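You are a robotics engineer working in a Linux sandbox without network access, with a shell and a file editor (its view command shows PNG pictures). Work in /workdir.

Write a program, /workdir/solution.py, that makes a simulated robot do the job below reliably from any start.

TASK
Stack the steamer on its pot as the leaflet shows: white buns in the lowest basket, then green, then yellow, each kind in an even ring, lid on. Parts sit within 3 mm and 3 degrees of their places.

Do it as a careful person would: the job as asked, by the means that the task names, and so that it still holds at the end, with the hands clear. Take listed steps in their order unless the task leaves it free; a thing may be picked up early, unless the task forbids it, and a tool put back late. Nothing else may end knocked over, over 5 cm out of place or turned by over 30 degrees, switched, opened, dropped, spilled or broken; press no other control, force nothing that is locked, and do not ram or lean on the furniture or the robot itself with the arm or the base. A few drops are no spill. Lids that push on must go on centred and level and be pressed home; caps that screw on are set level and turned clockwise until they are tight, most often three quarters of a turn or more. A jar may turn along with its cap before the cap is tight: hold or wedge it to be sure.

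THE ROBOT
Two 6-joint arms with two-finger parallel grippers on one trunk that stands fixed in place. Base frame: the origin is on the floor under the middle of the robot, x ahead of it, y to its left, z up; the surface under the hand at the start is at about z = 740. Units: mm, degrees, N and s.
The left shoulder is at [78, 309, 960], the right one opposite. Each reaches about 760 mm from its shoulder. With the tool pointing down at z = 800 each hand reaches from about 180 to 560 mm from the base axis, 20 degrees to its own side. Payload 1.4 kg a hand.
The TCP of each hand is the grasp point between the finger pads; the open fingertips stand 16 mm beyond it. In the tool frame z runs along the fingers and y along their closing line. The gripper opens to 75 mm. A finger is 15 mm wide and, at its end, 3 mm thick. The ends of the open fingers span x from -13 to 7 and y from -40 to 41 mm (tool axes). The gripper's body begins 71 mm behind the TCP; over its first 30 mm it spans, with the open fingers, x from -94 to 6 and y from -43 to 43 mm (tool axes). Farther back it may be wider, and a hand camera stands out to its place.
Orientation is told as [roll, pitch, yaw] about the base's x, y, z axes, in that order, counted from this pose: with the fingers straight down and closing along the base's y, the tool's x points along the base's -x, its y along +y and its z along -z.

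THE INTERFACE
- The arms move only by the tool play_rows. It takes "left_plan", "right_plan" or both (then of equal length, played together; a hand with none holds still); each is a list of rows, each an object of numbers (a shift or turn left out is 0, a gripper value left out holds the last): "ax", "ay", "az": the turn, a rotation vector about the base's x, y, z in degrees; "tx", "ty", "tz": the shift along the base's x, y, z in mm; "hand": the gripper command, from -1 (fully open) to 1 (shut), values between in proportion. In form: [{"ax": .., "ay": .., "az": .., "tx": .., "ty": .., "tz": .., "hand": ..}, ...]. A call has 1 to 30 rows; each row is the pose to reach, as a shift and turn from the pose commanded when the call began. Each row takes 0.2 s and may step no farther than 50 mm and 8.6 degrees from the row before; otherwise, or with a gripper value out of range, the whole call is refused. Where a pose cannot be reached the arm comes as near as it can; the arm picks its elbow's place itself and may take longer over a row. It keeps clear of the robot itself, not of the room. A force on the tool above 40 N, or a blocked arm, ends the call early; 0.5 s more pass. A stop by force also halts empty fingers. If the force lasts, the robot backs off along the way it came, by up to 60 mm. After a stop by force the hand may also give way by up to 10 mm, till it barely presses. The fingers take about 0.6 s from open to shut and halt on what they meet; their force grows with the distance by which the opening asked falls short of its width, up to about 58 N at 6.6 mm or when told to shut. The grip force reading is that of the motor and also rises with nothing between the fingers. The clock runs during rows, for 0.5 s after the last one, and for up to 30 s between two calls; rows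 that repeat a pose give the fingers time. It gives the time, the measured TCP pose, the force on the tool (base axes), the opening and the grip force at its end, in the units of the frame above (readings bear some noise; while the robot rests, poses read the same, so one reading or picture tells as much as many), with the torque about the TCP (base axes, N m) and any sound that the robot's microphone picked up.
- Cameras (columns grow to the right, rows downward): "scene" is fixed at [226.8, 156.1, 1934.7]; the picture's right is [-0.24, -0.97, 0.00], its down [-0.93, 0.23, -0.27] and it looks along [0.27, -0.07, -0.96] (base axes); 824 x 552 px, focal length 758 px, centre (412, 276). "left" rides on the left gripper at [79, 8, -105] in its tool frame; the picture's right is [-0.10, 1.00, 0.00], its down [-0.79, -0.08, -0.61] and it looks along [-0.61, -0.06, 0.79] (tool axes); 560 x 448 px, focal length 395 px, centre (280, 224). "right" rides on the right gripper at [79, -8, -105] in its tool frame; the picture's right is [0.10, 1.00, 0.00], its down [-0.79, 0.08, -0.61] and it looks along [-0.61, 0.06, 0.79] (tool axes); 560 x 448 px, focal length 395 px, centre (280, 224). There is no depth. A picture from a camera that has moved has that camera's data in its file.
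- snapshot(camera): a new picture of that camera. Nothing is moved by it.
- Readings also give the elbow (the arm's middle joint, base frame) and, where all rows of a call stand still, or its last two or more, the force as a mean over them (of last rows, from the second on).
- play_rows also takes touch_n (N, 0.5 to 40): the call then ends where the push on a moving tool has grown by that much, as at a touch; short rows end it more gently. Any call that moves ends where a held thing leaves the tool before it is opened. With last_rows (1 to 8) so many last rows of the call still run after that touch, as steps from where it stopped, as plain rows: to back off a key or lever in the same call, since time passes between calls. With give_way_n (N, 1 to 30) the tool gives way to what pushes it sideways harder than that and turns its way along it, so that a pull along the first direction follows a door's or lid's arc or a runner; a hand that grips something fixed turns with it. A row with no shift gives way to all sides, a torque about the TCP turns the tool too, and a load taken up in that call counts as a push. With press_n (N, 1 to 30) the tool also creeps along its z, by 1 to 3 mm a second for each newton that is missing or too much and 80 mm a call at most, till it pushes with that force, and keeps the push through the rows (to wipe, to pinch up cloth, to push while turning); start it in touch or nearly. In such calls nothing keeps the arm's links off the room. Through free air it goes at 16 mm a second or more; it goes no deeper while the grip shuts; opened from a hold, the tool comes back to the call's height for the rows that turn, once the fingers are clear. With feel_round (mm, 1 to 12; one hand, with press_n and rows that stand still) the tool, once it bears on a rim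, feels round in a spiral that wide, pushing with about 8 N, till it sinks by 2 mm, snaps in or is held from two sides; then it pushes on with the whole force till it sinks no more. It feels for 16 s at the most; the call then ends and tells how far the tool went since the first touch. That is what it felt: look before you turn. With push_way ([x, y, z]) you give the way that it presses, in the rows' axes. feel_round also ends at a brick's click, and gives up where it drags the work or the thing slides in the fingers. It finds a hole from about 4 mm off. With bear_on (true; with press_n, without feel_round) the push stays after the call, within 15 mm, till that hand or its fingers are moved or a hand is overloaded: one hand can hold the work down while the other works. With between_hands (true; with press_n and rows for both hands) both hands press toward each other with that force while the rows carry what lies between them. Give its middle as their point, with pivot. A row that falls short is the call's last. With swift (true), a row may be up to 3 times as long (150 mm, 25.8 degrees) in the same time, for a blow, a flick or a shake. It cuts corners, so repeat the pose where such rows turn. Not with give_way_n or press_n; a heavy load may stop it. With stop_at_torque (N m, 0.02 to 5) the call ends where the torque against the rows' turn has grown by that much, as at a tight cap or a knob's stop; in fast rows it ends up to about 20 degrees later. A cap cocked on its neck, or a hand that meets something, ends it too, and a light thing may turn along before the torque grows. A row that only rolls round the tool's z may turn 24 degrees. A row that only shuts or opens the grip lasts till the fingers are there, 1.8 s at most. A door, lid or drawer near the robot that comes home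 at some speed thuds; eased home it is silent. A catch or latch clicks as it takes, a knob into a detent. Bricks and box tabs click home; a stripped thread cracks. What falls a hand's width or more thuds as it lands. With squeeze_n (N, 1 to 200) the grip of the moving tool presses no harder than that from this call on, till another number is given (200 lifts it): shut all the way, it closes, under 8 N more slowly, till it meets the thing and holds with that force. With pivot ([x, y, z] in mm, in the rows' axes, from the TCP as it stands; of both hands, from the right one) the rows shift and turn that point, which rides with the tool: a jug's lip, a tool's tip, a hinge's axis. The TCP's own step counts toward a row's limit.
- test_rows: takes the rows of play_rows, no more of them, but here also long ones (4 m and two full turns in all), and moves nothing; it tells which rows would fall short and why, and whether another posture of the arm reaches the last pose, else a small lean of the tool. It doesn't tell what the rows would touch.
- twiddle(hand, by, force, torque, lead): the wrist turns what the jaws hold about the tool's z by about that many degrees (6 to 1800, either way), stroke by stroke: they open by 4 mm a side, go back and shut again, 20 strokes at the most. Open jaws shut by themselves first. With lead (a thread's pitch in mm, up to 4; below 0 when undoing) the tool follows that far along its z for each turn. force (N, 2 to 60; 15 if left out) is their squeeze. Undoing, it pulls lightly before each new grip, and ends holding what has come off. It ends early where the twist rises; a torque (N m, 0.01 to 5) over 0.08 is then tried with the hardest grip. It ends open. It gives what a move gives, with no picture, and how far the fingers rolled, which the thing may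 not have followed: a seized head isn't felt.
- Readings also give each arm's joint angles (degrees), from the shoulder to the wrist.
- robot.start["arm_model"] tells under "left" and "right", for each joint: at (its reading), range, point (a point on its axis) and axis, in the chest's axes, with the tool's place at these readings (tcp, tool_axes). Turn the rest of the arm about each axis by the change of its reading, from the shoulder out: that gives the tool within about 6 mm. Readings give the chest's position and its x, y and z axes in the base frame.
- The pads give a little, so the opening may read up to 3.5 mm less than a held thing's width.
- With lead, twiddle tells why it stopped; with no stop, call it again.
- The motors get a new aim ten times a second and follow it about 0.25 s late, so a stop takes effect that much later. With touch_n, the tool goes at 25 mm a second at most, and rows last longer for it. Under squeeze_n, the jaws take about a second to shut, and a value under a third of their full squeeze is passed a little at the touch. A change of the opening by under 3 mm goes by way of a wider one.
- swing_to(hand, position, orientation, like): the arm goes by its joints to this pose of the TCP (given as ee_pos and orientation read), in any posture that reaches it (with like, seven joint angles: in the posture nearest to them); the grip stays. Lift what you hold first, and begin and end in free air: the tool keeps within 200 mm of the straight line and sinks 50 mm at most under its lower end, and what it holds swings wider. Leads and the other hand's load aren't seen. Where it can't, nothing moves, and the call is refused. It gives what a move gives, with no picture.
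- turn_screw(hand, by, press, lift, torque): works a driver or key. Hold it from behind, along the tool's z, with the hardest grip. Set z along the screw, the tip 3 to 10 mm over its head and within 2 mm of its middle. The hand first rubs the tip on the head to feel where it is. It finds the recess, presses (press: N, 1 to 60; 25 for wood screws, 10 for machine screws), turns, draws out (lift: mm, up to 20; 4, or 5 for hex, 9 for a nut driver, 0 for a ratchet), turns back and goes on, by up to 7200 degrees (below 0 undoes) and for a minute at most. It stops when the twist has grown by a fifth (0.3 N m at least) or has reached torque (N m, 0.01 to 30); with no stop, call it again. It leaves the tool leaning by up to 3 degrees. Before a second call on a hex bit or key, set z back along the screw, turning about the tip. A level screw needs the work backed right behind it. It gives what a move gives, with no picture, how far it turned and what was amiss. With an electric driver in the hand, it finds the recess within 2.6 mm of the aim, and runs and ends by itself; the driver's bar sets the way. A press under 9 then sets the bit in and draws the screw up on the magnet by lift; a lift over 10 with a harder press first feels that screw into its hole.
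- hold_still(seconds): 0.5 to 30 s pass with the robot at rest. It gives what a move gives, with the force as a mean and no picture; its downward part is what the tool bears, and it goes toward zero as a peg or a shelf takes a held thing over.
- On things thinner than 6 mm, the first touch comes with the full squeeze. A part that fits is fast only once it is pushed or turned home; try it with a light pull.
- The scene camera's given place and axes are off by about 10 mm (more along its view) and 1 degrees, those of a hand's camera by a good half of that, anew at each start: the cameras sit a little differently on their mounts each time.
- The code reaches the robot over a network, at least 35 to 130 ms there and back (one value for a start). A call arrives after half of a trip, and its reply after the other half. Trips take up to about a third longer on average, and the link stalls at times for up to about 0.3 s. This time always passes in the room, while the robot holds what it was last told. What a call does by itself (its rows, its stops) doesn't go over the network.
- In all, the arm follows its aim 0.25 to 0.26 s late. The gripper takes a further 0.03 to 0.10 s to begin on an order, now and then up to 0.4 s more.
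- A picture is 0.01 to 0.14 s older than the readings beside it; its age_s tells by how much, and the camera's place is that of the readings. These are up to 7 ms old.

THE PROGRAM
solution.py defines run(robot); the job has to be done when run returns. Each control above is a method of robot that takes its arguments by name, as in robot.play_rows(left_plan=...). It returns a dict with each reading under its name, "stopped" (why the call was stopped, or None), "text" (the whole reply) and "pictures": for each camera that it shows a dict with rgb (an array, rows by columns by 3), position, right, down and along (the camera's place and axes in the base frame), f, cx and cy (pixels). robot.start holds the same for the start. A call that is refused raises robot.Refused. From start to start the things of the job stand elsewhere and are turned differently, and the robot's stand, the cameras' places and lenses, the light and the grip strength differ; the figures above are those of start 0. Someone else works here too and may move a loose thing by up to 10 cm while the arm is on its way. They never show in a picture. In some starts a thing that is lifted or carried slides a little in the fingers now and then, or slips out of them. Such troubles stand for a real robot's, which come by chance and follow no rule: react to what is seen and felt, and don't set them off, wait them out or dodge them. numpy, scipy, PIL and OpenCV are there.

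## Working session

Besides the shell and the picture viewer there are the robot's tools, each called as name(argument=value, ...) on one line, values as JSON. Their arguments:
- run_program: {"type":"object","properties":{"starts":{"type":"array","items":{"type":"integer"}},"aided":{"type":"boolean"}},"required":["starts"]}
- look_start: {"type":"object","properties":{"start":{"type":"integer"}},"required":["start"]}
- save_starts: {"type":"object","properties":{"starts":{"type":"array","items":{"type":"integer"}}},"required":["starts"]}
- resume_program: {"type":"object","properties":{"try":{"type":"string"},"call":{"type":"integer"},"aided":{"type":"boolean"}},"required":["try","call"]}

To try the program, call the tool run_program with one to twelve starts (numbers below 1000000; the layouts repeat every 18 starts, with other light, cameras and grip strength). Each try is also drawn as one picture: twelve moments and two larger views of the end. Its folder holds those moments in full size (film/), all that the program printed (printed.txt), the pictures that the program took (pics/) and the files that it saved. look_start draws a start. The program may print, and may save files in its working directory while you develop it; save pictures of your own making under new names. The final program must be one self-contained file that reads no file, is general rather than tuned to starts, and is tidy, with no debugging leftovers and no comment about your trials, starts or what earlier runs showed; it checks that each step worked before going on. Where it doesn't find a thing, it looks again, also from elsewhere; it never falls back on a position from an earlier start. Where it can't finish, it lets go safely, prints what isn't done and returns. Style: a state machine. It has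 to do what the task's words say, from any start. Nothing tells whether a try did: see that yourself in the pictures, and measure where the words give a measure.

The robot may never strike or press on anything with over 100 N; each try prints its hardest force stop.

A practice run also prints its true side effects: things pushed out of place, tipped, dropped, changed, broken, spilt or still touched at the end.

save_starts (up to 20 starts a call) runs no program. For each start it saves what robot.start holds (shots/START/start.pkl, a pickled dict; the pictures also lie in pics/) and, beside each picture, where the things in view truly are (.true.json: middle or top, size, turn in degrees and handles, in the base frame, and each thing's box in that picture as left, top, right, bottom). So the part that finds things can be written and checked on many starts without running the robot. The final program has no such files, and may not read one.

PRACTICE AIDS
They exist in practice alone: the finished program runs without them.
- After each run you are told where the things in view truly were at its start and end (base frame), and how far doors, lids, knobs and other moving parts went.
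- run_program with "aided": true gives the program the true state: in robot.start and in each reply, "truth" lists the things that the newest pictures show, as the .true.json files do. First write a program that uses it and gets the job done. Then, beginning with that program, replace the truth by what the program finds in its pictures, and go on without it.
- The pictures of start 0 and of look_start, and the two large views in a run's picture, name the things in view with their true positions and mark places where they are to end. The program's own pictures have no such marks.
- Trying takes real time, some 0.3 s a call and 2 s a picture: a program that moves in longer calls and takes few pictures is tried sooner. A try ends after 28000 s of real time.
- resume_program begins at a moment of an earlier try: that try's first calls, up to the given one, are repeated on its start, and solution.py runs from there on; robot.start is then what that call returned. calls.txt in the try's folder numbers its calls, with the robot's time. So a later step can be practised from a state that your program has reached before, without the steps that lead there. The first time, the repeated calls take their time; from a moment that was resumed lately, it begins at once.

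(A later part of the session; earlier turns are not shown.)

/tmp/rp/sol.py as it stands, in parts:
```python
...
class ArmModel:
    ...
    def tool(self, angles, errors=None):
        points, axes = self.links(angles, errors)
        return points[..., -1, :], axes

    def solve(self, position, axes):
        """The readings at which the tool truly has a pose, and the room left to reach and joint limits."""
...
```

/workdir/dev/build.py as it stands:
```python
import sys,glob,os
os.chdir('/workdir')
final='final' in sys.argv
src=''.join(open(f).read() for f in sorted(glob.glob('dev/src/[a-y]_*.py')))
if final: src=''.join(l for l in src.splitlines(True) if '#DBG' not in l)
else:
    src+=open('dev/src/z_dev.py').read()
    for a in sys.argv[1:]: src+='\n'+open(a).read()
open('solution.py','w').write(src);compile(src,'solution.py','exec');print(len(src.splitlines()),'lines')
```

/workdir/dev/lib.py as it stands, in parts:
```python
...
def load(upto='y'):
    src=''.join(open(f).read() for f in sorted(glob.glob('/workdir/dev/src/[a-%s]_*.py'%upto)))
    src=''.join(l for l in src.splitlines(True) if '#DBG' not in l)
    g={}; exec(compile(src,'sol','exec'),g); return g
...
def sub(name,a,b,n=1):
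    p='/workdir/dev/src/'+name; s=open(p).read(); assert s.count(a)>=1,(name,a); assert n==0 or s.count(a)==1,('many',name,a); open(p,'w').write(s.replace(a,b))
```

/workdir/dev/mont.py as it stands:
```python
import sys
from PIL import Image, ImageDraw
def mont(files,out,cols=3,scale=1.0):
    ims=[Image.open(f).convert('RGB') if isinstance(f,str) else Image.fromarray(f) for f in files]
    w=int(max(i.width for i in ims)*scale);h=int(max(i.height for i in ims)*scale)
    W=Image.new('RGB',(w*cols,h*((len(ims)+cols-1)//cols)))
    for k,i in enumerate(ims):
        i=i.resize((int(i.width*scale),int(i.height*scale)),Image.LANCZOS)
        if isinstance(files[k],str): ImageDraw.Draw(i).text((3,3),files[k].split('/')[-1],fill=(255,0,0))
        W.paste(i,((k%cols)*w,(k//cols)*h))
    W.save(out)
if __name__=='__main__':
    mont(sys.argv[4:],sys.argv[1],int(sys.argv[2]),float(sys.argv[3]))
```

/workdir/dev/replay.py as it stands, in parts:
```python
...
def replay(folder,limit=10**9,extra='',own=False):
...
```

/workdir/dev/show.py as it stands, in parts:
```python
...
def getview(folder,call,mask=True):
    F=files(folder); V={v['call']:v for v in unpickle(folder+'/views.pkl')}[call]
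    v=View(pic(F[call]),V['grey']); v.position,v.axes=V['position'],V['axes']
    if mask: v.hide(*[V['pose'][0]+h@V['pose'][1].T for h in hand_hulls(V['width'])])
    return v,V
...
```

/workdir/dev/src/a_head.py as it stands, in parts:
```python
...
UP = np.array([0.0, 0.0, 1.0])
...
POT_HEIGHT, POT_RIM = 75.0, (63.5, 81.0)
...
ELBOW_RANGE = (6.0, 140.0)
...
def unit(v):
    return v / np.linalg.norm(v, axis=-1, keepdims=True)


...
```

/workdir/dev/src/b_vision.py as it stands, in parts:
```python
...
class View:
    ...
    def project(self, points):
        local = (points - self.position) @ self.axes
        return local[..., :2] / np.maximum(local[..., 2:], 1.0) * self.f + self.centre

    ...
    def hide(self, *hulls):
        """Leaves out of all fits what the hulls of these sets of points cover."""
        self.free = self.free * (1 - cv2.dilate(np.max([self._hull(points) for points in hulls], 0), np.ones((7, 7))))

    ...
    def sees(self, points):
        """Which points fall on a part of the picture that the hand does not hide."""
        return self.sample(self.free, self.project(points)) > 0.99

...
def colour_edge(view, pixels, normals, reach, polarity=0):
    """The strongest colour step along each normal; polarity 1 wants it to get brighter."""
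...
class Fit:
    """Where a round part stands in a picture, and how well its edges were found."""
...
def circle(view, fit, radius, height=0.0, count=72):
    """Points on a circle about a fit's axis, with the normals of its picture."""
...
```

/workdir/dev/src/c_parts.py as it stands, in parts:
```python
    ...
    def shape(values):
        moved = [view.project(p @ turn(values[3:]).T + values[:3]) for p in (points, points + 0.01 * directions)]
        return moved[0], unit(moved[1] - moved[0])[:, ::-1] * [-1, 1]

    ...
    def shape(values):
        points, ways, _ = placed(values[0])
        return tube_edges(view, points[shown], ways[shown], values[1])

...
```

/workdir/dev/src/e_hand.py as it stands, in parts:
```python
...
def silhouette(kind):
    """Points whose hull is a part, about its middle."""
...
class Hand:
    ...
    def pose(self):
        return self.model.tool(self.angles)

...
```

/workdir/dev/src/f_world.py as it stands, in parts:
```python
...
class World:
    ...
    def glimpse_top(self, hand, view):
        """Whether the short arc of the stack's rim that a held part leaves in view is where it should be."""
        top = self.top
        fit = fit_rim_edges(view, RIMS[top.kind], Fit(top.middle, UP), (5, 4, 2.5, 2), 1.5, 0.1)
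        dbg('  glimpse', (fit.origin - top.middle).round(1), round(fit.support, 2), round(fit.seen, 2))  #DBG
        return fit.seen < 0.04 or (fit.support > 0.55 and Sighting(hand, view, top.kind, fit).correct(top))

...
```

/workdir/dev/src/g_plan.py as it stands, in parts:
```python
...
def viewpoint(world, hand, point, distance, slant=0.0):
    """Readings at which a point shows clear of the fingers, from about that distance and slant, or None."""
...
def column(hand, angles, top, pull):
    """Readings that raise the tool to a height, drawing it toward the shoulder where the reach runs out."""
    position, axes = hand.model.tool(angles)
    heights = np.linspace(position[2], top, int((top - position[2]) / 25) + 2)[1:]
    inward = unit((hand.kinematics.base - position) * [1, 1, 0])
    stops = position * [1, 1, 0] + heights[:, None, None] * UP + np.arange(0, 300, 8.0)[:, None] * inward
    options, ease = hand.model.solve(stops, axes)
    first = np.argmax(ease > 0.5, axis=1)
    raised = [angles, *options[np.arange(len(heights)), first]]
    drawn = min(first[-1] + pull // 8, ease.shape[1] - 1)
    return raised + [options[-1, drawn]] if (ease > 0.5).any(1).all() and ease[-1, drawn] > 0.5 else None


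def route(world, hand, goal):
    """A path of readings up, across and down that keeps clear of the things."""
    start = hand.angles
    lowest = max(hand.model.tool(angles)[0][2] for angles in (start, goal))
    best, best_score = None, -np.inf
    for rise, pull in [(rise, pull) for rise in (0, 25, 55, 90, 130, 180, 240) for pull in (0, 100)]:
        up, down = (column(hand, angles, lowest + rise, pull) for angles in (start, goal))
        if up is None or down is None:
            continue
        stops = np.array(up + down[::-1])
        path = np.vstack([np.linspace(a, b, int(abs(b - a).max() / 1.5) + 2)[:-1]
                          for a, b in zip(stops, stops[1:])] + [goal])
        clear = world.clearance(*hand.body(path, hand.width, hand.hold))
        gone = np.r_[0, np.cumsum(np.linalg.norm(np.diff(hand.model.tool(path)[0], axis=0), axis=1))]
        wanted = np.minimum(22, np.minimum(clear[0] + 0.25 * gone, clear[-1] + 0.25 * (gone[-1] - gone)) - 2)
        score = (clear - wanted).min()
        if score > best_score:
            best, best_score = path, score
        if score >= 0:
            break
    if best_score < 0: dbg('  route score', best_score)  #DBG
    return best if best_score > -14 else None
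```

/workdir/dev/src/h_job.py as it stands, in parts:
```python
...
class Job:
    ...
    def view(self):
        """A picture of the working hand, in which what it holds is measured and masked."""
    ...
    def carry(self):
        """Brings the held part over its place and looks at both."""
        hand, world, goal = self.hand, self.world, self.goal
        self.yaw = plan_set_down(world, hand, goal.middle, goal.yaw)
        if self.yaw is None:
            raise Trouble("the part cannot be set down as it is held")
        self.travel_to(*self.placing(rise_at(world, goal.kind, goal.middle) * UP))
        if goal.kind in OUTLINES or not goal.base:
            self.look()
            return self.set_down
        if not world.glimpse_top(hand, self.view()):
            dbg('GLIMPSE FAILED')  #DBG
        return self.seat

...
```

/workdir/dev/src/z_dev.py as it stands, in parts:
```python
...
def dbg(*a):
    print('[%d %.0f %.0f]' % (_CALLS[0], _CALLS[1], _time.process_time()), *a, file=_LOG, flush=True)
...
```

```bash
cd /workdir; python3 dev/build.py; cat dev/lib.py dev/show.py dev/replay.py
```

```text
1878 lines
import sys,glob,json,pickle,numpy as np,os
from PIL import Image
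def load(upto='y'):
    src=''.join(open(f).read() for f in sorted(glob.glob('/workdir/dev/src/[a-%s]_*.py'%upto)))
    src=''.join(l for l in src.splitlines(True) if '#DBG' not in l)
    g={}; exec(compile(src,'sol','exec'),g); return g
def pic(path):
    j=json.load(open(path[:-4]+'.json')); j['rgb']=np.array(Image.open(path).convert('RGB')); return j
def unpickle(p):
    out=[];f=open(p,'rb')
    while True:
        try: out.append(pickle.load(f))
        except EOFError: return out
def sub(name,a,b,n=1):
    p='/workdir/dev/src/'+name; s=open(p).read(); assert s.count(a)>=1,(name,a); assert n==0 or s.count(a)==1,('many',name,a); open(p,'w').write(s.replace(a,b))
"""python3 dev/show.py run cols scale call call ... : pictures with the believed things drawn"""
import sys; sys.path.insert(0,'/workdir/dev')
from lib import *
from mont import mont
import cv2
G=load(); globals().update({k:v for k,v in G.items() if k[0]!='_'})
def files(folder):
    calls=unpickle(folder+'/calls.pkl')
    fs=sorted((f for f in glob.glob(folder+'/pics/*.png') if not os.path.basename(f).startswith('000')),key=lambda f:int(os.path.basename(f).split('_')[0]))
    return dict(zip([i for i,c in enumerate(calls) if c[0]=='snapshot'],fs))
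def getview(folder,call,mask=True):
    F=files(folder); V={v['call']:v for v in unpickle(folder+'/views.pkl')}[call]
    v=View(pic(F[call]),V['grey']); v.position,v.axes=V['position'],V['axes']
    if mask: v.hide(*[V['pose'][0]+h@V['pose'][1].T for h in hand_hulls(V['width'])])
    return v,V
def dots(im,px,col,r=1):
    for p in px:
        if abs(p).max()<5000: cv2.circle(im,(int(p[0]*16),int(p[1]*16)),r*16,col,-1,cv2.LINE_AA,4)
def draw(folder,call,marks=True):
    v,V=getview(folder,call); im=v.rgb.astype(np.uint8).copy()
    T=list(V['things'])
    if V['hold']: T.append((V['hold']['kind'],V['pose'][0]+V['pose'][1]@V['hold']['middle'],0,V['pose'][1]@V['hold']['axes'][:,2],False))
    for k,m,y,a,st in T if marks else []:
        f=Fit(m,a)
        if (m-v.position)@v.axes[:,2]<20: continue
        if k in OUTLINES: dots(im,v.project(bun_contour(v,k,f,24)[0]),(255,0,0))
        else:
            for r in RIMS.get(k,(70,)):
                P=circle(v,f,r)[0]; dots(im,v.project(P[(P-v.position)@v.axes[:,2]>5]),(0,0,255))
    cv2.putText(im,str(call),(5,20),0,0.7,(255,0,0),2)
    return im
if __name__=='__main__':
    a=[x for x in sys.argv[4:] if x!='raw']
    mont([draw(sys.argv[1],int(c),'raw' not in sys.argv) for c in a],'/tmp/m.png',int(sys.argv[2]),float(sys.argv[3]))
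"""python3 dev/replay.py run_folder [max calls] : runs the current sources against a recorded try; log in /tmp/rp/debug.txt"""
import sys,os,glob
sys.path.insert(0,'/workdir/dev')
from lib import *
class End(Exception): pass
class Fake:
    class Refused(Exception): pass
    def __init__(s,folder,limit):
        s.calls=unpickle(folder+'/calls.pkl'); s.k=0; s.limit=limit
        files=sorted((f for f in glob.glob(folder+'/pics/*.png') if not os.path.basename(f).startswith('000')),key=lambda f:int(os.path.basename(f).split('_')[0]))
        s.files={}; it=iter(files)
        for i,(n,k,o) in enumerate(s.calls):
            if n=='snapshot': s.files[i]=next(it,None)
        s.start=s.calls[0][2]
        for c in s.start['pictures']: s.start['pictures'][c]['rgb']=np.array(Image.open(folder+'/pics/000_%s.png'%c).convert('RGB'))
    def __getattr__(s,n):
        def call(**k):
            j=s.k+1
            if j>=len(s.calls) or j>s.limit: raise End
            if n=='snapshot':
                while j<len(s.calls) and s.calls[j][0]!='snapshot': j+=1
                if j>=len(s.calls): raise End
            elif s.calls[j][0]=='snapshot':
                while s.calls[j][0]=='snapshot' or j>s.k: j-=1
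                return s.calls[j][2]
            s.k=j; o=s.calls[j][2]
            if n=='snapshot':
                for c in o['pictures']: o['pictures'][c]['rgb']=np.array(Image.open(s.files[j]).convert('RGB'))
            return o
        return call
def replay(folder,limit=10**9,extra='',own=False):
    folder=os.path.abspath(folder); os.makedirs('/tmp/rp',exist_ok=True); r=Fake(folder,limit); os.chdir('/tmp/rp')
    src=open(folder+'/solution.py').read() if own else ''.join(open(f).read() for f in sorted(glob.glob('/workdir/dev/src/[a-z]_*.py')))
    src+=extra; open('/tmp/rp/sol.py','w').write(src)
    g={}; exec(compile(src,'/tmp/rp/sol.py','exec'),g)
    job=g['Job'](g['dbg_robot'](r))
    try: job.run()
    except End: pass
    os.chdir('/workdir')
    return g,job,r
if __name__=='__main__':
    replay(sys.argv[1],int(sys.argv[2]) if len(sys.argv)>2 else 10**9); print(open('/tmp/rp/debug.txt').read())
```

run_program(starts=[11], aided=true)

```text
start 11: the program ran to its end; ended at 166 s after 110 calls; force stops 0; side effects: none; picture: runs/009_start11/film.png
truly, at the start (base frame, mm): steamer pot middle [463.0, 190.0, 777.0], turned -90.0 degrees; bamboo basket middle [357.0, 385.0, 771.0], turned -90.0 degrees; pork bun middle [427.0, -151.0, 758.0], turned -14.0 degrees; pork bun middle [308.0, 133.0, 754.0], turned 103.0 degrees; pork bun middle [464.0, -262.0, 754.0], turned 2.0 degrees; pork bun middle [596.0, -8.0, 754.0], turned -20.0 degrees; pork bun middle [487.0, -38.0, 758.0], turned -2.0 degrees; bamboo basket middle [357.0, 551.0, 771.0], turned -65.0 degrees; spinach bun middle [286.0, 223.0, 754.0], turned -112.0 degrees; spinach bun middle [507.0, -92.0, 758.0], turned 88.0 degrees; spinach bun middle [365.0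, -100.0, 758.0], turned -8.0 degrees; spinach bun middle [484.0, -179.0, 758.0], turned -111.0 degrees; spinach bun middle [546.0, 56.0, 758.0], turned -33.0 degrees; bamboo basket middle [523.0, 385.0, 771.0], turned -40.0 degrees; open dumpling middle [596.0, -178.0, 755.0], turned -107.0 degrees; open dumpling middle [454.0, 13.0, 759.0], turned 2.0 degrees
truly, at the end (base frame, mm): steamer pot middle [463.0, 190.0, 777.0], turned -90.0 degrees; bamboo basket middle [462.0, 190.0, 835.0], turned -90.0 degrees; pork bun middle [433.0, 213.0, 833.0], turned 109.0 degrees; pork bun middle [308.0, 133.0, 754.0], turned 103.0 degrees; pork bun middle [431.0, 168.0, 833.0], turned -57.0 degrees; pork bun middle [596.0, -8.0, 754.0], turned -20.0 degrees; pork bun middle [487.0, -38.0, 758.0], turned -2.0 degrees; bamboo basket middle [357.0, 551.0, 771.0], turned -65.0 degrees; spinach bun middle [286.0, 223.0, 754.0], turned -112.0 degrees; spinach bun middle [507.0, -92.0, 758.0], turned 88.0 degrees; spinach bun middle [365.0, -100.0, 758.0], turned -8.0 degrees; spinach bun middle [484.0, -179.0, 758.0], turned -111.0 degrees; spinach bun middle [546.0, 56.0, 758.0], turned -33.0 degrees; bamboo basket middle [523.0, 385.0, 771.0], turned -40.0 degrees; open dumpling middle [596.0, -178.0, 755.0], turned -107.0 degrees; open dumpling middle [454.0, 13.0, 759.0], turned 2.0 degrees
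```

```bash
cd /workdir; cut -c1-220 runs/009_start11/debug.txt | grep -v "  slide" | tail -120
```

```text
[0 0 2] STATE survey
[4 7 4]  look left [258. 381. 998.] (22 -2 -1) jump [ 2.4  3.2 -0.7] [-0.2 -2.3  0.1] bbbg
[6 11 5]  look left [403. 438. 994.] (24 23 -2) jump [ 0.3 -1.9  2. ] [-0.7 -0.7  1.9] bl
[8 15 6]  look left [332. 177. 999.] (-22 11 -1) jump [-0.2 -0.1 -2. ] [ 0.2  0.2 -0.1] pgggwwwy
[10 18 8]  look left [404. 140. 994.] (-24 28 -2) jump [-0.7 -5.8  0. ] [-0.2 -0.1 -1.8] pgwwyggwy
[12 22 9]  look left [237. 172. 997.] (-36 -2 -0) jump [-0.1  1.7 -0.3] [0.1 0.  0.2] pgwggygw
[15 30 11]  look right [ 233. -164.  998.] (34 -2 1) jump [-8.7  8.7 -1.6] [ 2.2 -1.1 -2.3] gyggwwwyy
[17 34 12]  look right [ 403. -144.  993.] (23 28 1) jump [ 4.9 -4.7  2.8] [-0.5 -0.9  1.2] pbyggwyw
[19 37 14]  look right [ 331. -174. 1000.] (23 11 1) jump [-0.4  0.6 -0. ] [-0.1  0.1  0.2] pywgwgggww
[21 41 15]  look right [ 398. -438.  997.] (-23 24 2) jump [0. 0. 0.] [0. 0. 0.] 
[23 45 17]  look right [ 253. -376. 1000.] (-23 -1 2) jump [-1.6  1.2 -0.8] [-0.   0.3  0.1] wwgyy
[23 45 18]   thing basket [362.8 384.2 797.8] -0.6
[23 45 18]   thing basket [529.2 381.4 797.9] 49.5
[23 45 18]   thing basket [364.6 550.4 797.8] 24.2
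[23 45 18]   thing green [290.1 223.  753.2] 0.0
[23 45 18]   thing lid [531.6 547.  768. ] -0.9
[23 45 18]   thing pot [466.6 187.4 815. ] -0.8
[23 45 18]   thing green [547.9  52.4 756.7] 0.0
[23 45 18]   thing green [ 364.7 -100.7  756.8] 0.0
[23 45 18]   thing green [ 482.4 -180.9  756.9] 0.0
[23 45 18]   thing white [ 425.7 -152.7  757.3] 0.0
[23 45 18]   thing white [ 460.8 -263.8  753.2] 0.0
[23 45 18]   thing white [596.1 -11.7 753.2] 0.0
[23 45 18]   thing yellow [455.   10.9 757. ] 0.0
[23 45 18]   thing green [506.7 -94.6 756.8] 0.0
[23 45 18]   thing white [487.2 -40.6 757.3] 0.0
[23 45 18]   thing yellow [ 593.8 -182.1  752.6] 0.0
[23 45 18]   thing white [311.3 132.7 753.1] 0.0
[23 45 18]   thing yellow [ 303.7 -138.3  756.9] 0.0
[23 45 18]   thing yellow [ 283.6 -257.3  753. ] 0.0
[23 45 18]   trays [([424.0, -72.0, 746.0], 0), ([428.0, 448.0, 746.0], 0)]
[23 45 18]   errors left [-0.4, -0.3, 0.6, -1.8, 0.6, -2.0, 0.0, 0.0, 0.0, -0.0, 0.0, -0.0, 0.0, 0.1, 0.4, 0.7, 0.1, -0.7, 2.3, 3.6, 3.2, 0.3, 0.1, -0.2] [  77.6    7.5 -109.9] 0.9375
[23 45 18]   errors right [-1.0, -1.3, -0.9, -0.4, -1.9, -0.1, 0.0, 0.0, 0.0, 0.1, 0.0, -0.0, 0.1, 0.1, 0.3, 0.7, -0.6, -0.4, -5.6, 1.2, -5.0, -0.4, 0.2, 0.2] [  82.7  -11.2 -104.8] 0.96875
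[23 45 18] STATE measure_pot
[26 52 18]  look left [403. 196. 928.] (-20 6 -0) jump [ 0.6 -0.2 -0.7] [ 0.   0.1 -0. ] pgyg
[28 54 19]  look left [388. 201. 921.] (-20 13 -0) jump [-0.4 -0.4 -0.5] [ 0.   0.2 -0.1] pbgwgy
[28 54 19] STATE choose
[28 54 19] CHOSEN left basket [363.  384.4 797.8] tool (0 20 0) goal [466.8 187.2 863. ] -0.9462834886881961
[28 54 19] STATE take
[31 60 20]  look left [358. 451. 839.] (-0 20 0) jump [ 0.2 -0.4  0.3] [ 0.1 -0.1 -0. ] bbbw
[34 63 20]   before grip [357.7 450.5 791.2] (-0 20 -0) w 22.2 0.1 F [-2.6, -0.7, 1.3] lag [-1.2  1.5 -1.7]
[35 64 20]   gripped [357.5 451.3 790.3] (-0 20 0) w 6.3 47.1 F [0.5, -0.2, 0.9] lag [-1.   0.7 -0.7] ('held', [363.5, 384.4, 798.0])
[37 65 20]   hold basket [ -8.5 -66.8  -5.2] fit [ -9.6 -66.7  -6.4] tilt [-0.2  1.1  0.1] 0.78 0.35
[37 65 20]   hold yaw -0.1
[37 65 20] STATE sight_stack
[39 69 21]   hold basket [ -9.6 -66.7  -6.4] fit [ -9.8 -66.8  -6.2] tilt [ 0.1  0.1 -0. ] 0.75 0.35
[39 69 21]   hold yaw -0.5
[39 69 21]  look left [397. 192. 950.] (-40 13 -11) jump [0.5 0.4 0.3] [ 0.  -0.2  0.1] pg
[39 69 21]    truth ('p', [463.0, 190.0, 815.0, -90.0], [4.0, -3.0, -0.0], -1.0)
[39 69 21] STATE carry
[39 69 21]   set-down yaw -0.9653962997059224 clear 24.4 tool (-0 20 1)
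[41 73 21]   hold basket [ -9.8 -66.8  -6.2] fit [ -9.7 -66.8  -5.9] tilt [ 0.2  0.4 -0.1] 0.76 0.35
[41 73 22]   hold yaw 0.2
[41 73 22]   glimpse [-0.2  0.5 -0.1] 0.1 0.13
[41 73 22] GLIMPSE FAILED
[41 73 22] STATE seat
[43 75 22]   above seat [459.5 252.7 876.7] (-2 19 8) w 6.2 47.8 F [-2.4, 1.4, -1.1] lag [ 2.5 -1.   1.1] ('held', [467.0, 185.3, 876.5])
[47 78 22]   pressed [461.6 254.1 854. ] (-1 21 2) w 6.2 47.4 F [7.6, -2.2, -0.6] lag [-1.5 -1.7 -1.5] [ 1.7  0.1 -1.9] ('held', [468.8, 187.1, 861.1])
[50 81 22]   seated [460.8 255.1 855.4] (-0 20 2) w 6.2 46.8 F [-3.4, -0.7, -2.4] lag [-4.3 -2.4  3.4] [ 1.2  1.1 -0.9] ('held', [468.1, 188.1, 862.5])
[50 81 22] STATE release
[51 82 22]   released [457.3 254.  855. ] (-0 19 1) w 22.0 0.1 F [0.5, -0.3, -1.8] lag [-0.8 -1.3  3.8] ('held', [464.6, 187.0, 862.2])
[53 84 22] STATE check_seat
[56 89 22]  look left [454. 204. 941.] (70 -8 -12) jump [ 0.4 -0.4  0.3] [-0.3  0.2 -0.1] bb
[56 89 22]    truth ('b', [462.0, 190.0, 862.0, -90.0], [5.9, -2.0, -0.5], -0.9)
[56 89 22] CHECK basket True [ 0.   0.7 -1.5] from pot [0.  0.7] 0.0 [0. 0. 1.]
[56 89 22] STATE choose
[56 89 24] CHOSEN left white [ 426.6 -152.5  757.3] tool (-168 -10 7) goal [437.4 210.6 831. ] None
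[56 89 24] STATE take
[60 102 25]  look left [ 425. -153.  815.] (-168 -10 8) jump [-1.8 -0.8  2.4] [-0.5  0.5 -0.2] wwgy
[68 109 25]   before grip [ 424.2 -150.9  765.8] (-168 -10 7) w 49.5 0.2 F [-0.4, 0.8, -0.3] lag [ 0.8 -2.2  4.7]
[69 111 25]   gripped [ 424.7 -152.   768. ] (-168 -10 7) w 31.8 12.5 F [5.7, -7.9, -2.3] lag [ 0.3 -1.2  2.5] ('held', [427.0, -152.9, 757.3])
[70 112 25] STATE carry
[70 112 25]   set-down yaw 123.0 clear 7.7 tool (-45 -10 7)
[72 118 25]   hold white [ 0.2  0.  11. ] fit [0.2 0.8 8.8] 0.81 0.66
[72 118 25]  look left [437. 208. 893.] (-45 -10 7) jump [ 0.8 -0.7 -0.1] [-0.1 -0.2 -0. ] bw
[72 118 25]    truth ('b', [462.0, 190.0, 862.0, -90.0], [5.8, -1.9, -0.2], -1.2)
[72 118 25] STATE set_down
[76 122 25]   set down [436.5 208.2 842.3] (-45 -10 7) w 31.8 12.9 F [-8.2, 3.4, 0.0] lag [-0.2  0.9 -1.2] [-0.1 -0.5 -0.3] ('held', [437.3, 210.3, 832.0])
[76 122 25] STATE release
[77 123 25]   released [436.6 208.9 841.1] (-45 -10 7) w 39.4 0.0 F [0.7, -0.9, -0.1] lag [-0.3  0.2 -0. ] ('held', [437.4, 211.0, 830.8])
[79 125 25] STATE check_buns
[82 128 27]  look left [453. 178. 937.] (-50 -2 12) jump [-0.7  0.6 -0.2] [0.2 0.1 0. ] bgw
[82 128 27]    truth ('b', [462.0, 190.0, 862.0, -90.0], [5.3, -2.7, -0.2], -1.3) ('w', [433.0, 213.0, 832.0, 109.0], [4.9, -1.7, 3.7])
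[82 128 27] CHECK white [[1.1, 1.1, 4.4]]
[82 128 27] STATE choose
[82 128 27] CHOSEN left white [ 461.6 -264.8  753.2] tool (-42 50 -7) goal [435.8 165.2 831.3] None
[82 128 27] STATE take
[85 137 28]  look left [ 460. -261.  808.] (-42 51 -7) jump [1.1 0.  0.7] [-0.1 -0.1  0.1] w
[93 144 28]   before grip [ 455.7 -258.1  758.9] (-42 50 -7) w 50.4 0.0 F [-8.8, 12.1, 3.3] lag [ 1.  -0.   1.7]
[94 146 28]   gripped [ 456.2 -258.2  759.7] (-42 50 -7) w 31.7 11.3 F [-1.6, 2.0, 0.0] lag [0.5 0.1 0.9] ('held', [461.5, -264.7, 753.2])
[95 147 28] STATE carry
[95 147 28]   set-down yaw 300.0 clear 2.9 tool (-102 50 -7)
[95 147 28]   route score -13.715854032640111
[97 152 28]   hold white [-0.3  0.  10.6] fit [-0.8 -0.4 11.2] 0.58 0.68
[97 152 29]  look left [440. 175. 895.] (-102 50 -7) jump [ 0.5  0.9 -0.5] [-0.  -0.2  0.1] b
[97 152 29]    truth ('b', [462.0, 190.0, 862.0, -90.0], [5.2, -2.8, -0.0], -1.3)
[97 152 29] STATE set_down
[105 159 29]   set down [439.3 173.6 838.8] (-102 50 -7) w 31.7 11.8 F [-2.6, 0.4, 0.1] lag [ 2.9  0.9 -0.8] [ 0.1  0.3 -0.2] ('held', [435.9, 165.5, 832.3])
[105 159 29] STATE release
[106 160 29]   released [440.7 174.1 838.9] (-103 50 -6) w 39.6 0.1 F [-3.4, -0.9, -0.4] lag [ 1.5  0.4 -0.9] ('held', [437.3, 166.0, 832.4])
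[108 163 29] STATE check_buns
[109 164 29]   route score -inf
[109 164 29] TROUBLE no clear way for the arm
[109 164 29] STATE recover
```

```bash
cd /workdir; cat > dev/t8.py <<'E'
import sys; sys.path.insert(0,'/workdir/dev')
from replay import *
g,job,r=replay('runs/009_start11',109)
globals().update({k:v for k,v in g.items() if k[0]!='_'})
h=job.hands['left']; w=job.world
np.set_printoptions(precision=1,suppress=True,linewidth=200)
print(h.kinematics.limits.T)
print(h.angles,h.pose[0],h.model.solve(*h.pose))
p,R=h.pose
for dz in (0,25,50,100): print(dz,h.model.solve(p+dz*UP,R))
v=viewpoint(w,h,w.top.middle-10*UP,215,20); print(v,h.model.tool(v)[0])
for rise in (0,25,55):
  for a in (h.angles,v):
    c=column(h,a,945+rise,0); print(rise,None if c is None else np.array(c))
E
python3 dev/t8.py; tail -5 /tmp/rp/debug.txt | cut -c1-200
```

```text
[[-171.   -86.     6.   -72.2  -86.  -116. ]
 [ 146.   116.   140.    99.8   86.   116. ]]
[ -5.   41.7  59.3  98.7  47.1 110.6] [440.4 174.1 900.6] (array([ -5. ,  41.7,  59.3,  98.7,  47.1, 110.6]), np.float64(1.0374449209727459))
0 (array([ -5. ,  41.7,  59.3,  98.7,  47.1, 110.6]), np.float64(1.0374449209727459))
25 (array([ -5. ,  40.7,  55.1, 103.8,  47.1, 110.6]), np.float64(-4.063704704871512))
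50 (array([ -5. ,  40.4,  50. , 109.3,  47.1, 110.6]), np.float64(-9.510992879835143))
100 (array([ -5. ,  42. ,  35.9, 121.9,  47.1, 110.6]), np.float64(-22.085330721456486))
[-22.   30.4  61.3  89.2  -2.1 109.7] [467.4 186.6 941.9]
0 None
0 [[-22.   30.4  61.3  89.2  -2.1 109.7]
 [-22.   30.3  60.6  89.9  -2.1 109.7]
 [-22.   30.3  60.6  89.9  -2.1 109.7]]
25 None
25 [[-22.   30.4  61.3  89.2  -2.1 109.7]
 [-22.   30.4  58.1  92.4  -2.1 109.7]
 [-22.   30.6  54.6  95.7  -2.1 109.7]
 [-22.   30.6  54.6  95.7  -2.1 109.7]]
55 None
55 [[-22.   30.4  61.3  89.2  -2.1 109.7]
 [-22.   30.4  56.8  93.7  -2.1 109.7]
 [-22.   30.8  51.7  98.3  -2.1 109.7]
 [-22.5  23.3  58.5  99.1  -2.1 109.1]
 [-22.5  23.3  58.5  99.1  -2.1 109.1]]
[108 163 30]   slide [ 1.1 -0.2 54.4] [-0.1 -0.1  0.3] err [ 0.7  0.3 -0.1] lag [ 1.7 -0.3  4. ]
[108 163 30] STATE check_buns
[109 164 31]   route score -inf
[109 164 31] TROUBLE no clear way for the arm
[109 164 31] STATE recover
```

```bash
cd /workdir; python3 dev/show.py runs/009_start11 2 1 39 41 82 97
```

```text
Traceback (most recent call last):
  File "/workdir/dev/show.py", line 6, in <module>
    G=load(); globals().update({k:v for k,v in G.items() if k[0]!='_'})
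  File "/workdir/dev/lib.py", line 6, in load
    g={}; exec(compile(src,'sol','exec'),g); return g
               ~~~~~~~^^^^^^^^^^^^^^^^^^
  File "sol", line 1703
    return self.seat
    ^^^^^^
IndentationError: expected an indented block after 'if' statement on line 1702
```

View /tmp/m.png

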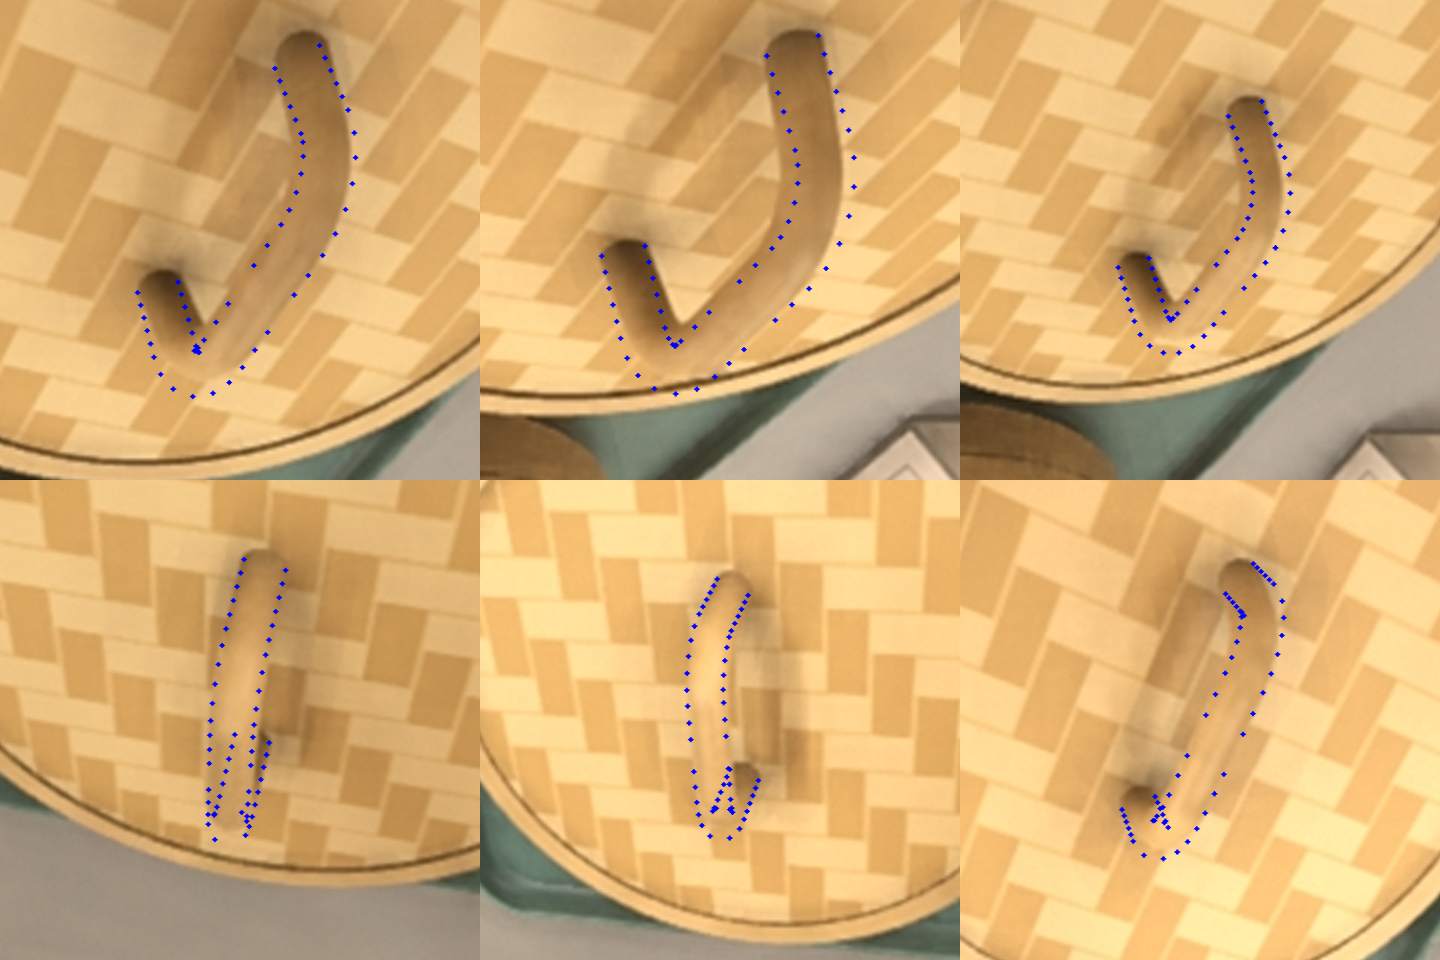

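```bash
cd /workdir; cat > /tmp/e.py <<'E'
import sys; sys.path.insert(0,'/workdir/dev')
from lib import *
sub('g_plan.py','''    """Readings that raise the tool to a height, drawing it toward the shoulder where the reach runs out."""''','''    """Readings that raise the tool to a height; it draws in where the reach ends and leans where a joint does."""''')
sub('g_plan.py','''    options, ease = hand.model.solve(stops, axes)
    first = np.argmax(ease > 0.5, axis=1)
    raised = [angles, *options[np.arange(len(heights)), first]]
    drawn = min(first[-1] + pull // 8, ease.shape[1] - 1)
    return raised + [options[-1, drawn]] if (ease > 0.5).any(1).all() and ease[-1, drawn] > 0.5 else None
''','''    options = hand.model.solve(stops, axes)[0]
    first = np.argmax(options[..., 2] > ELBOW_RANGE[0], axis=1)
    raised = [*options[np.arange(len(heights)), first], options[-1, first[-1]:][:pull // 8 + 1][-1]]
    return [angles, *np.clip(raised, *hand.kinematics.limits.T)]
''')
sub('g_plan.py','''        if up is None or down is None:
            continue
''','')
sub('h_job.py','''        if not world.glimpse_top(hand, self.view()):
            dbg('GLIMPSE FAILED')  #DBG
''','''        world.glimpse_top(hand, self.view())
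''')
E
python3 /tmp/e.py;  python3 dev/show.py runs/009_start11 2 1 39 41 82 97
```

```text
(no output)
```

View /tmp/m.png

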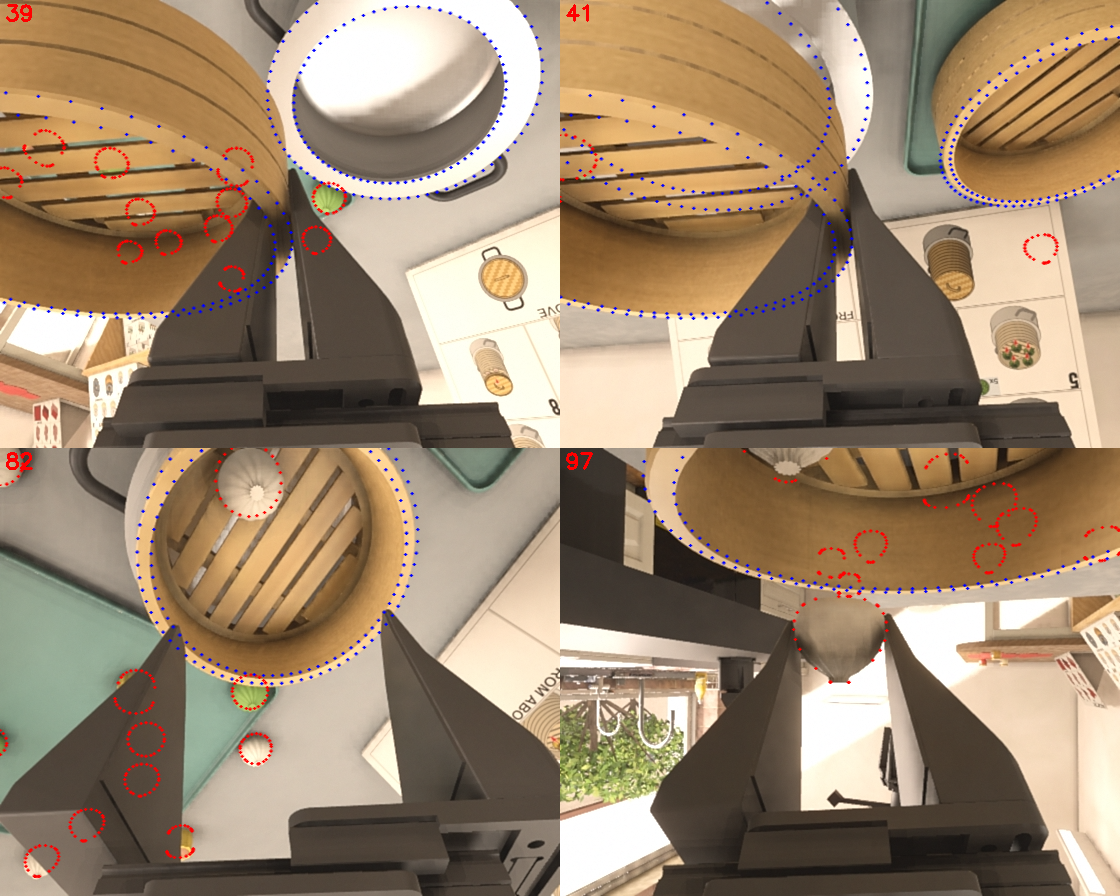

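```bash
cd /workdir; cat > dev/t8.py <<'E'
import sys; sys.path.insert(0,'/workdir/dev')
from show import *
np.set_printoptions(precision=2,suppress=True,linewidth=200)
v,V=getview('runs/009_start11',41)
H=V['hold']; p,R=V['pose']
v.hide(p+(H['middle']+silhouette('basket')@H['axes'].T)@R.T)
top=[t for t in V['things'] if t[4]][0]
f=Fit(top[1],UP)
for r in POT_RIM:
    P,N=circle(v,f,r); px=v.project(P); n=unit((N@v.axes)[:,:2]); vis=v.sees(P)
    o,q=colour_edge(v,px,n,5,0); print(r,np.c_[px,o,q][vis])
im=(v.rgb*(0.5+0.5*v.free[...,None])).astype(np.uint8)
mont([im],'/tmp/m.png',1,1.5)
E
python3 dev/t8.py
```

```text
63.5 [[264.54  78.    -4.14   0.  ]
 [260.48  67.35   0.35   0.38]
 [255.09  56.46  -3.19   0.54]
 [248.3   45.44   5.15   1.  ]
 [240.08  34.4   -0.26   0.24]
 [230.41  23.45   3.62   0.74]
 [219.29  12.76  -0.02   0.  ]]
81.0 [[293.14 148.75   3.81   1.  ]
 [298.   139.53   4.15   1.  ]
 [301.98 129.57   4.71   1.  ]
 [304.96 118.86   4.89   1.  ]
 [306.83 107.39   4.91   1.  ]
 [307.47  95.17   5.19   1.  ]
 [306.74  82.23   5.2    1.  ]
 [304.51  68.58  -1.1    0.  ]
 [300.64  54.3    1.91   0.25]
 [294.97  39.45   5.17   1.  ]
 [287.38  24.14   5.02   1.  ]
 [277.74   8.52   4.79   1.  ]]
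```

```bash
cd /workdir; ls shots/0 shots/0/pics; python3 - <<'E'
import json,glob
for s in range(18):
    T={}
    for f in glob.glob(f'shots/{s}/pics/*.true.json'):
        j=json.load(open(f))
        for t in (j if isinstance(j,list) else j['things']):
            T[(t['name'],tuple(t['centre'][:2]))]=t
    print(s,len(T),[(k[0][-6:],k[1],t.get('yaw')) for k,t in T.items() if 'lid' in k[0] or 'basket' in k[0] or 'pot' in k[0]])
E
```

```text
shots/0:
pics
start.pkl

shots/0/pics:
000_left.json
000_left.png
000_left.true.json
000_right.json
000_right.png
000_right.true.json
000_scene.json
000_scene.png
000_scene.true.json
0 16 [('er pot', (513.0, 140.0), -90.0), ('basket', (406.0, 350.0), -91.0), ('basket', (408.0, 516.0), -66.0), ('basket', (572.0, 347.0), -41.0)]
1 16 [('er pot', (384.0, 192.0), 90.0), ('basket', (307.0, 395.0), -91.0), ('basket', (308.0, 561.0), -66.0), ('basket', (473.0, 393.0), -41.0), ('oo lid', (474.0, 559.0), -91.0)]
2 16 [('er pot', (474.0, 233.0), -92.0), ('basket', (343.0, 432.0), -89.0), ('basket', (341.0, 598.0), -64.0), ('basket', (509.0, 434.0), -39.0)]
3 16 [('er pot', (463.0, 90.0), -90.0), ('basket', (346.0, 301.0), -87.0), ('basket', (337.0, 467.0), -62.0), ('basket', (512.0, 310.0), -37.0)]
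4 16 [('er pot', (430.0, 28.0), -90.0), ('basket', (285.0, 257.0), -95.0), ('basket', (298.0, 422.0), -70.0), ('basket', (451.0, 244.0), -45.0)]
5 16 [('er pot', (483.0, 32.0), -91.0), ('basket', (406.0, 223.0), -85.0), ('basket', (391.0, 388.0), -60.0), ('basket', (571.0, 237.0), -35.0)]
6 16 [('er pot', (513.0, 240.0), -90.0), ('basket', (395.0, 458.0), -92.0), ('basket', (400.0, 624.0), -67.0), ('basket', (561.0, 453.0), -42.0)]
7 16 [('er pot', (553.0, 183.0), -88.0), ('basket', (457.0, 385.0), -90.0), ('basket', (457.0, 551.0), -65.0), ('basket', (623.0, 385.0), -40.0)]
8 16 [('er pot', (398.0, 232.0), -89.0), ('basket', (294.0, 448.0), -88.0), ('basket', (288.0, 614.0), -63.0), ('basket', (460.0, 454.0), -38.0)]
9 16 [('er pot', (463.0, 140.0), -90.0), ('basket', (336.0, 353.0), -91.0), ('basket', (321.0, 510.0), -1.0), ('basket', (502.0, 350.0), -41.0)]
10 16 [('er pot', (513.0, 190.0), -90.0), ('basket', (391.0, 408.0), -93.0), ('basket', (401.0, 574.0), -68.0), ('basket', (557.0, 399.0), -43.0)]
11 16 [('er pot', (463.0, 190.0), -90.0), ('basket', (357.0, 385.0), -90.0), ('basket', (357.0, 551.0), -65.0), ('basket', (523.0, 385.0), -40.0)]
12 16 [('er pot', (513.0, 90.0), -90.0), ('basket', (406.0, 293.0), -87.0), ('basket', (398.0, 459.0), -62.0), ('basket', (572.0, 301.0), -37.0)]
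13 16 [('er pot', (463.0, 240.0), -90.0), ('basket', (341.0, 457.0), -95.0), ('basket', (357.0, 623.0), -70.0), ('basket', (506.0, 442.0), -45.0)]
14 16 [('er pot', (487.0, 82.0), -89.0), ('basket', (350.0, 288.0), -91.0), ('basket', (353.0, 454.0), -66.0), ('basket', (516.0, 285.0), -41.0)]
15 16 [('er pot', (513.0, 190.0), -90.0), ('basket', (395.0, 402.0), -89.0), ('basket', (392.0, 568.0), -64.0), ('basket', (561.0, 405.0), -39.0)]
16 16 [('er pot', (513.0, 90.0), -90.0), ('basket', (384.0, 291.0), -89.0), ('basket', (383.0, 457.0), -64.0), ('basket', (550.0, 292.0), -39.0)]
17 16 [('er pot', (463.0, 240.0), -90.0), ('basket', (349.0, 466.0), -95.0), ('basket', (363.0, 632.0), -70.0), ('basket', (515.0, 453.0), -45.0)]
```

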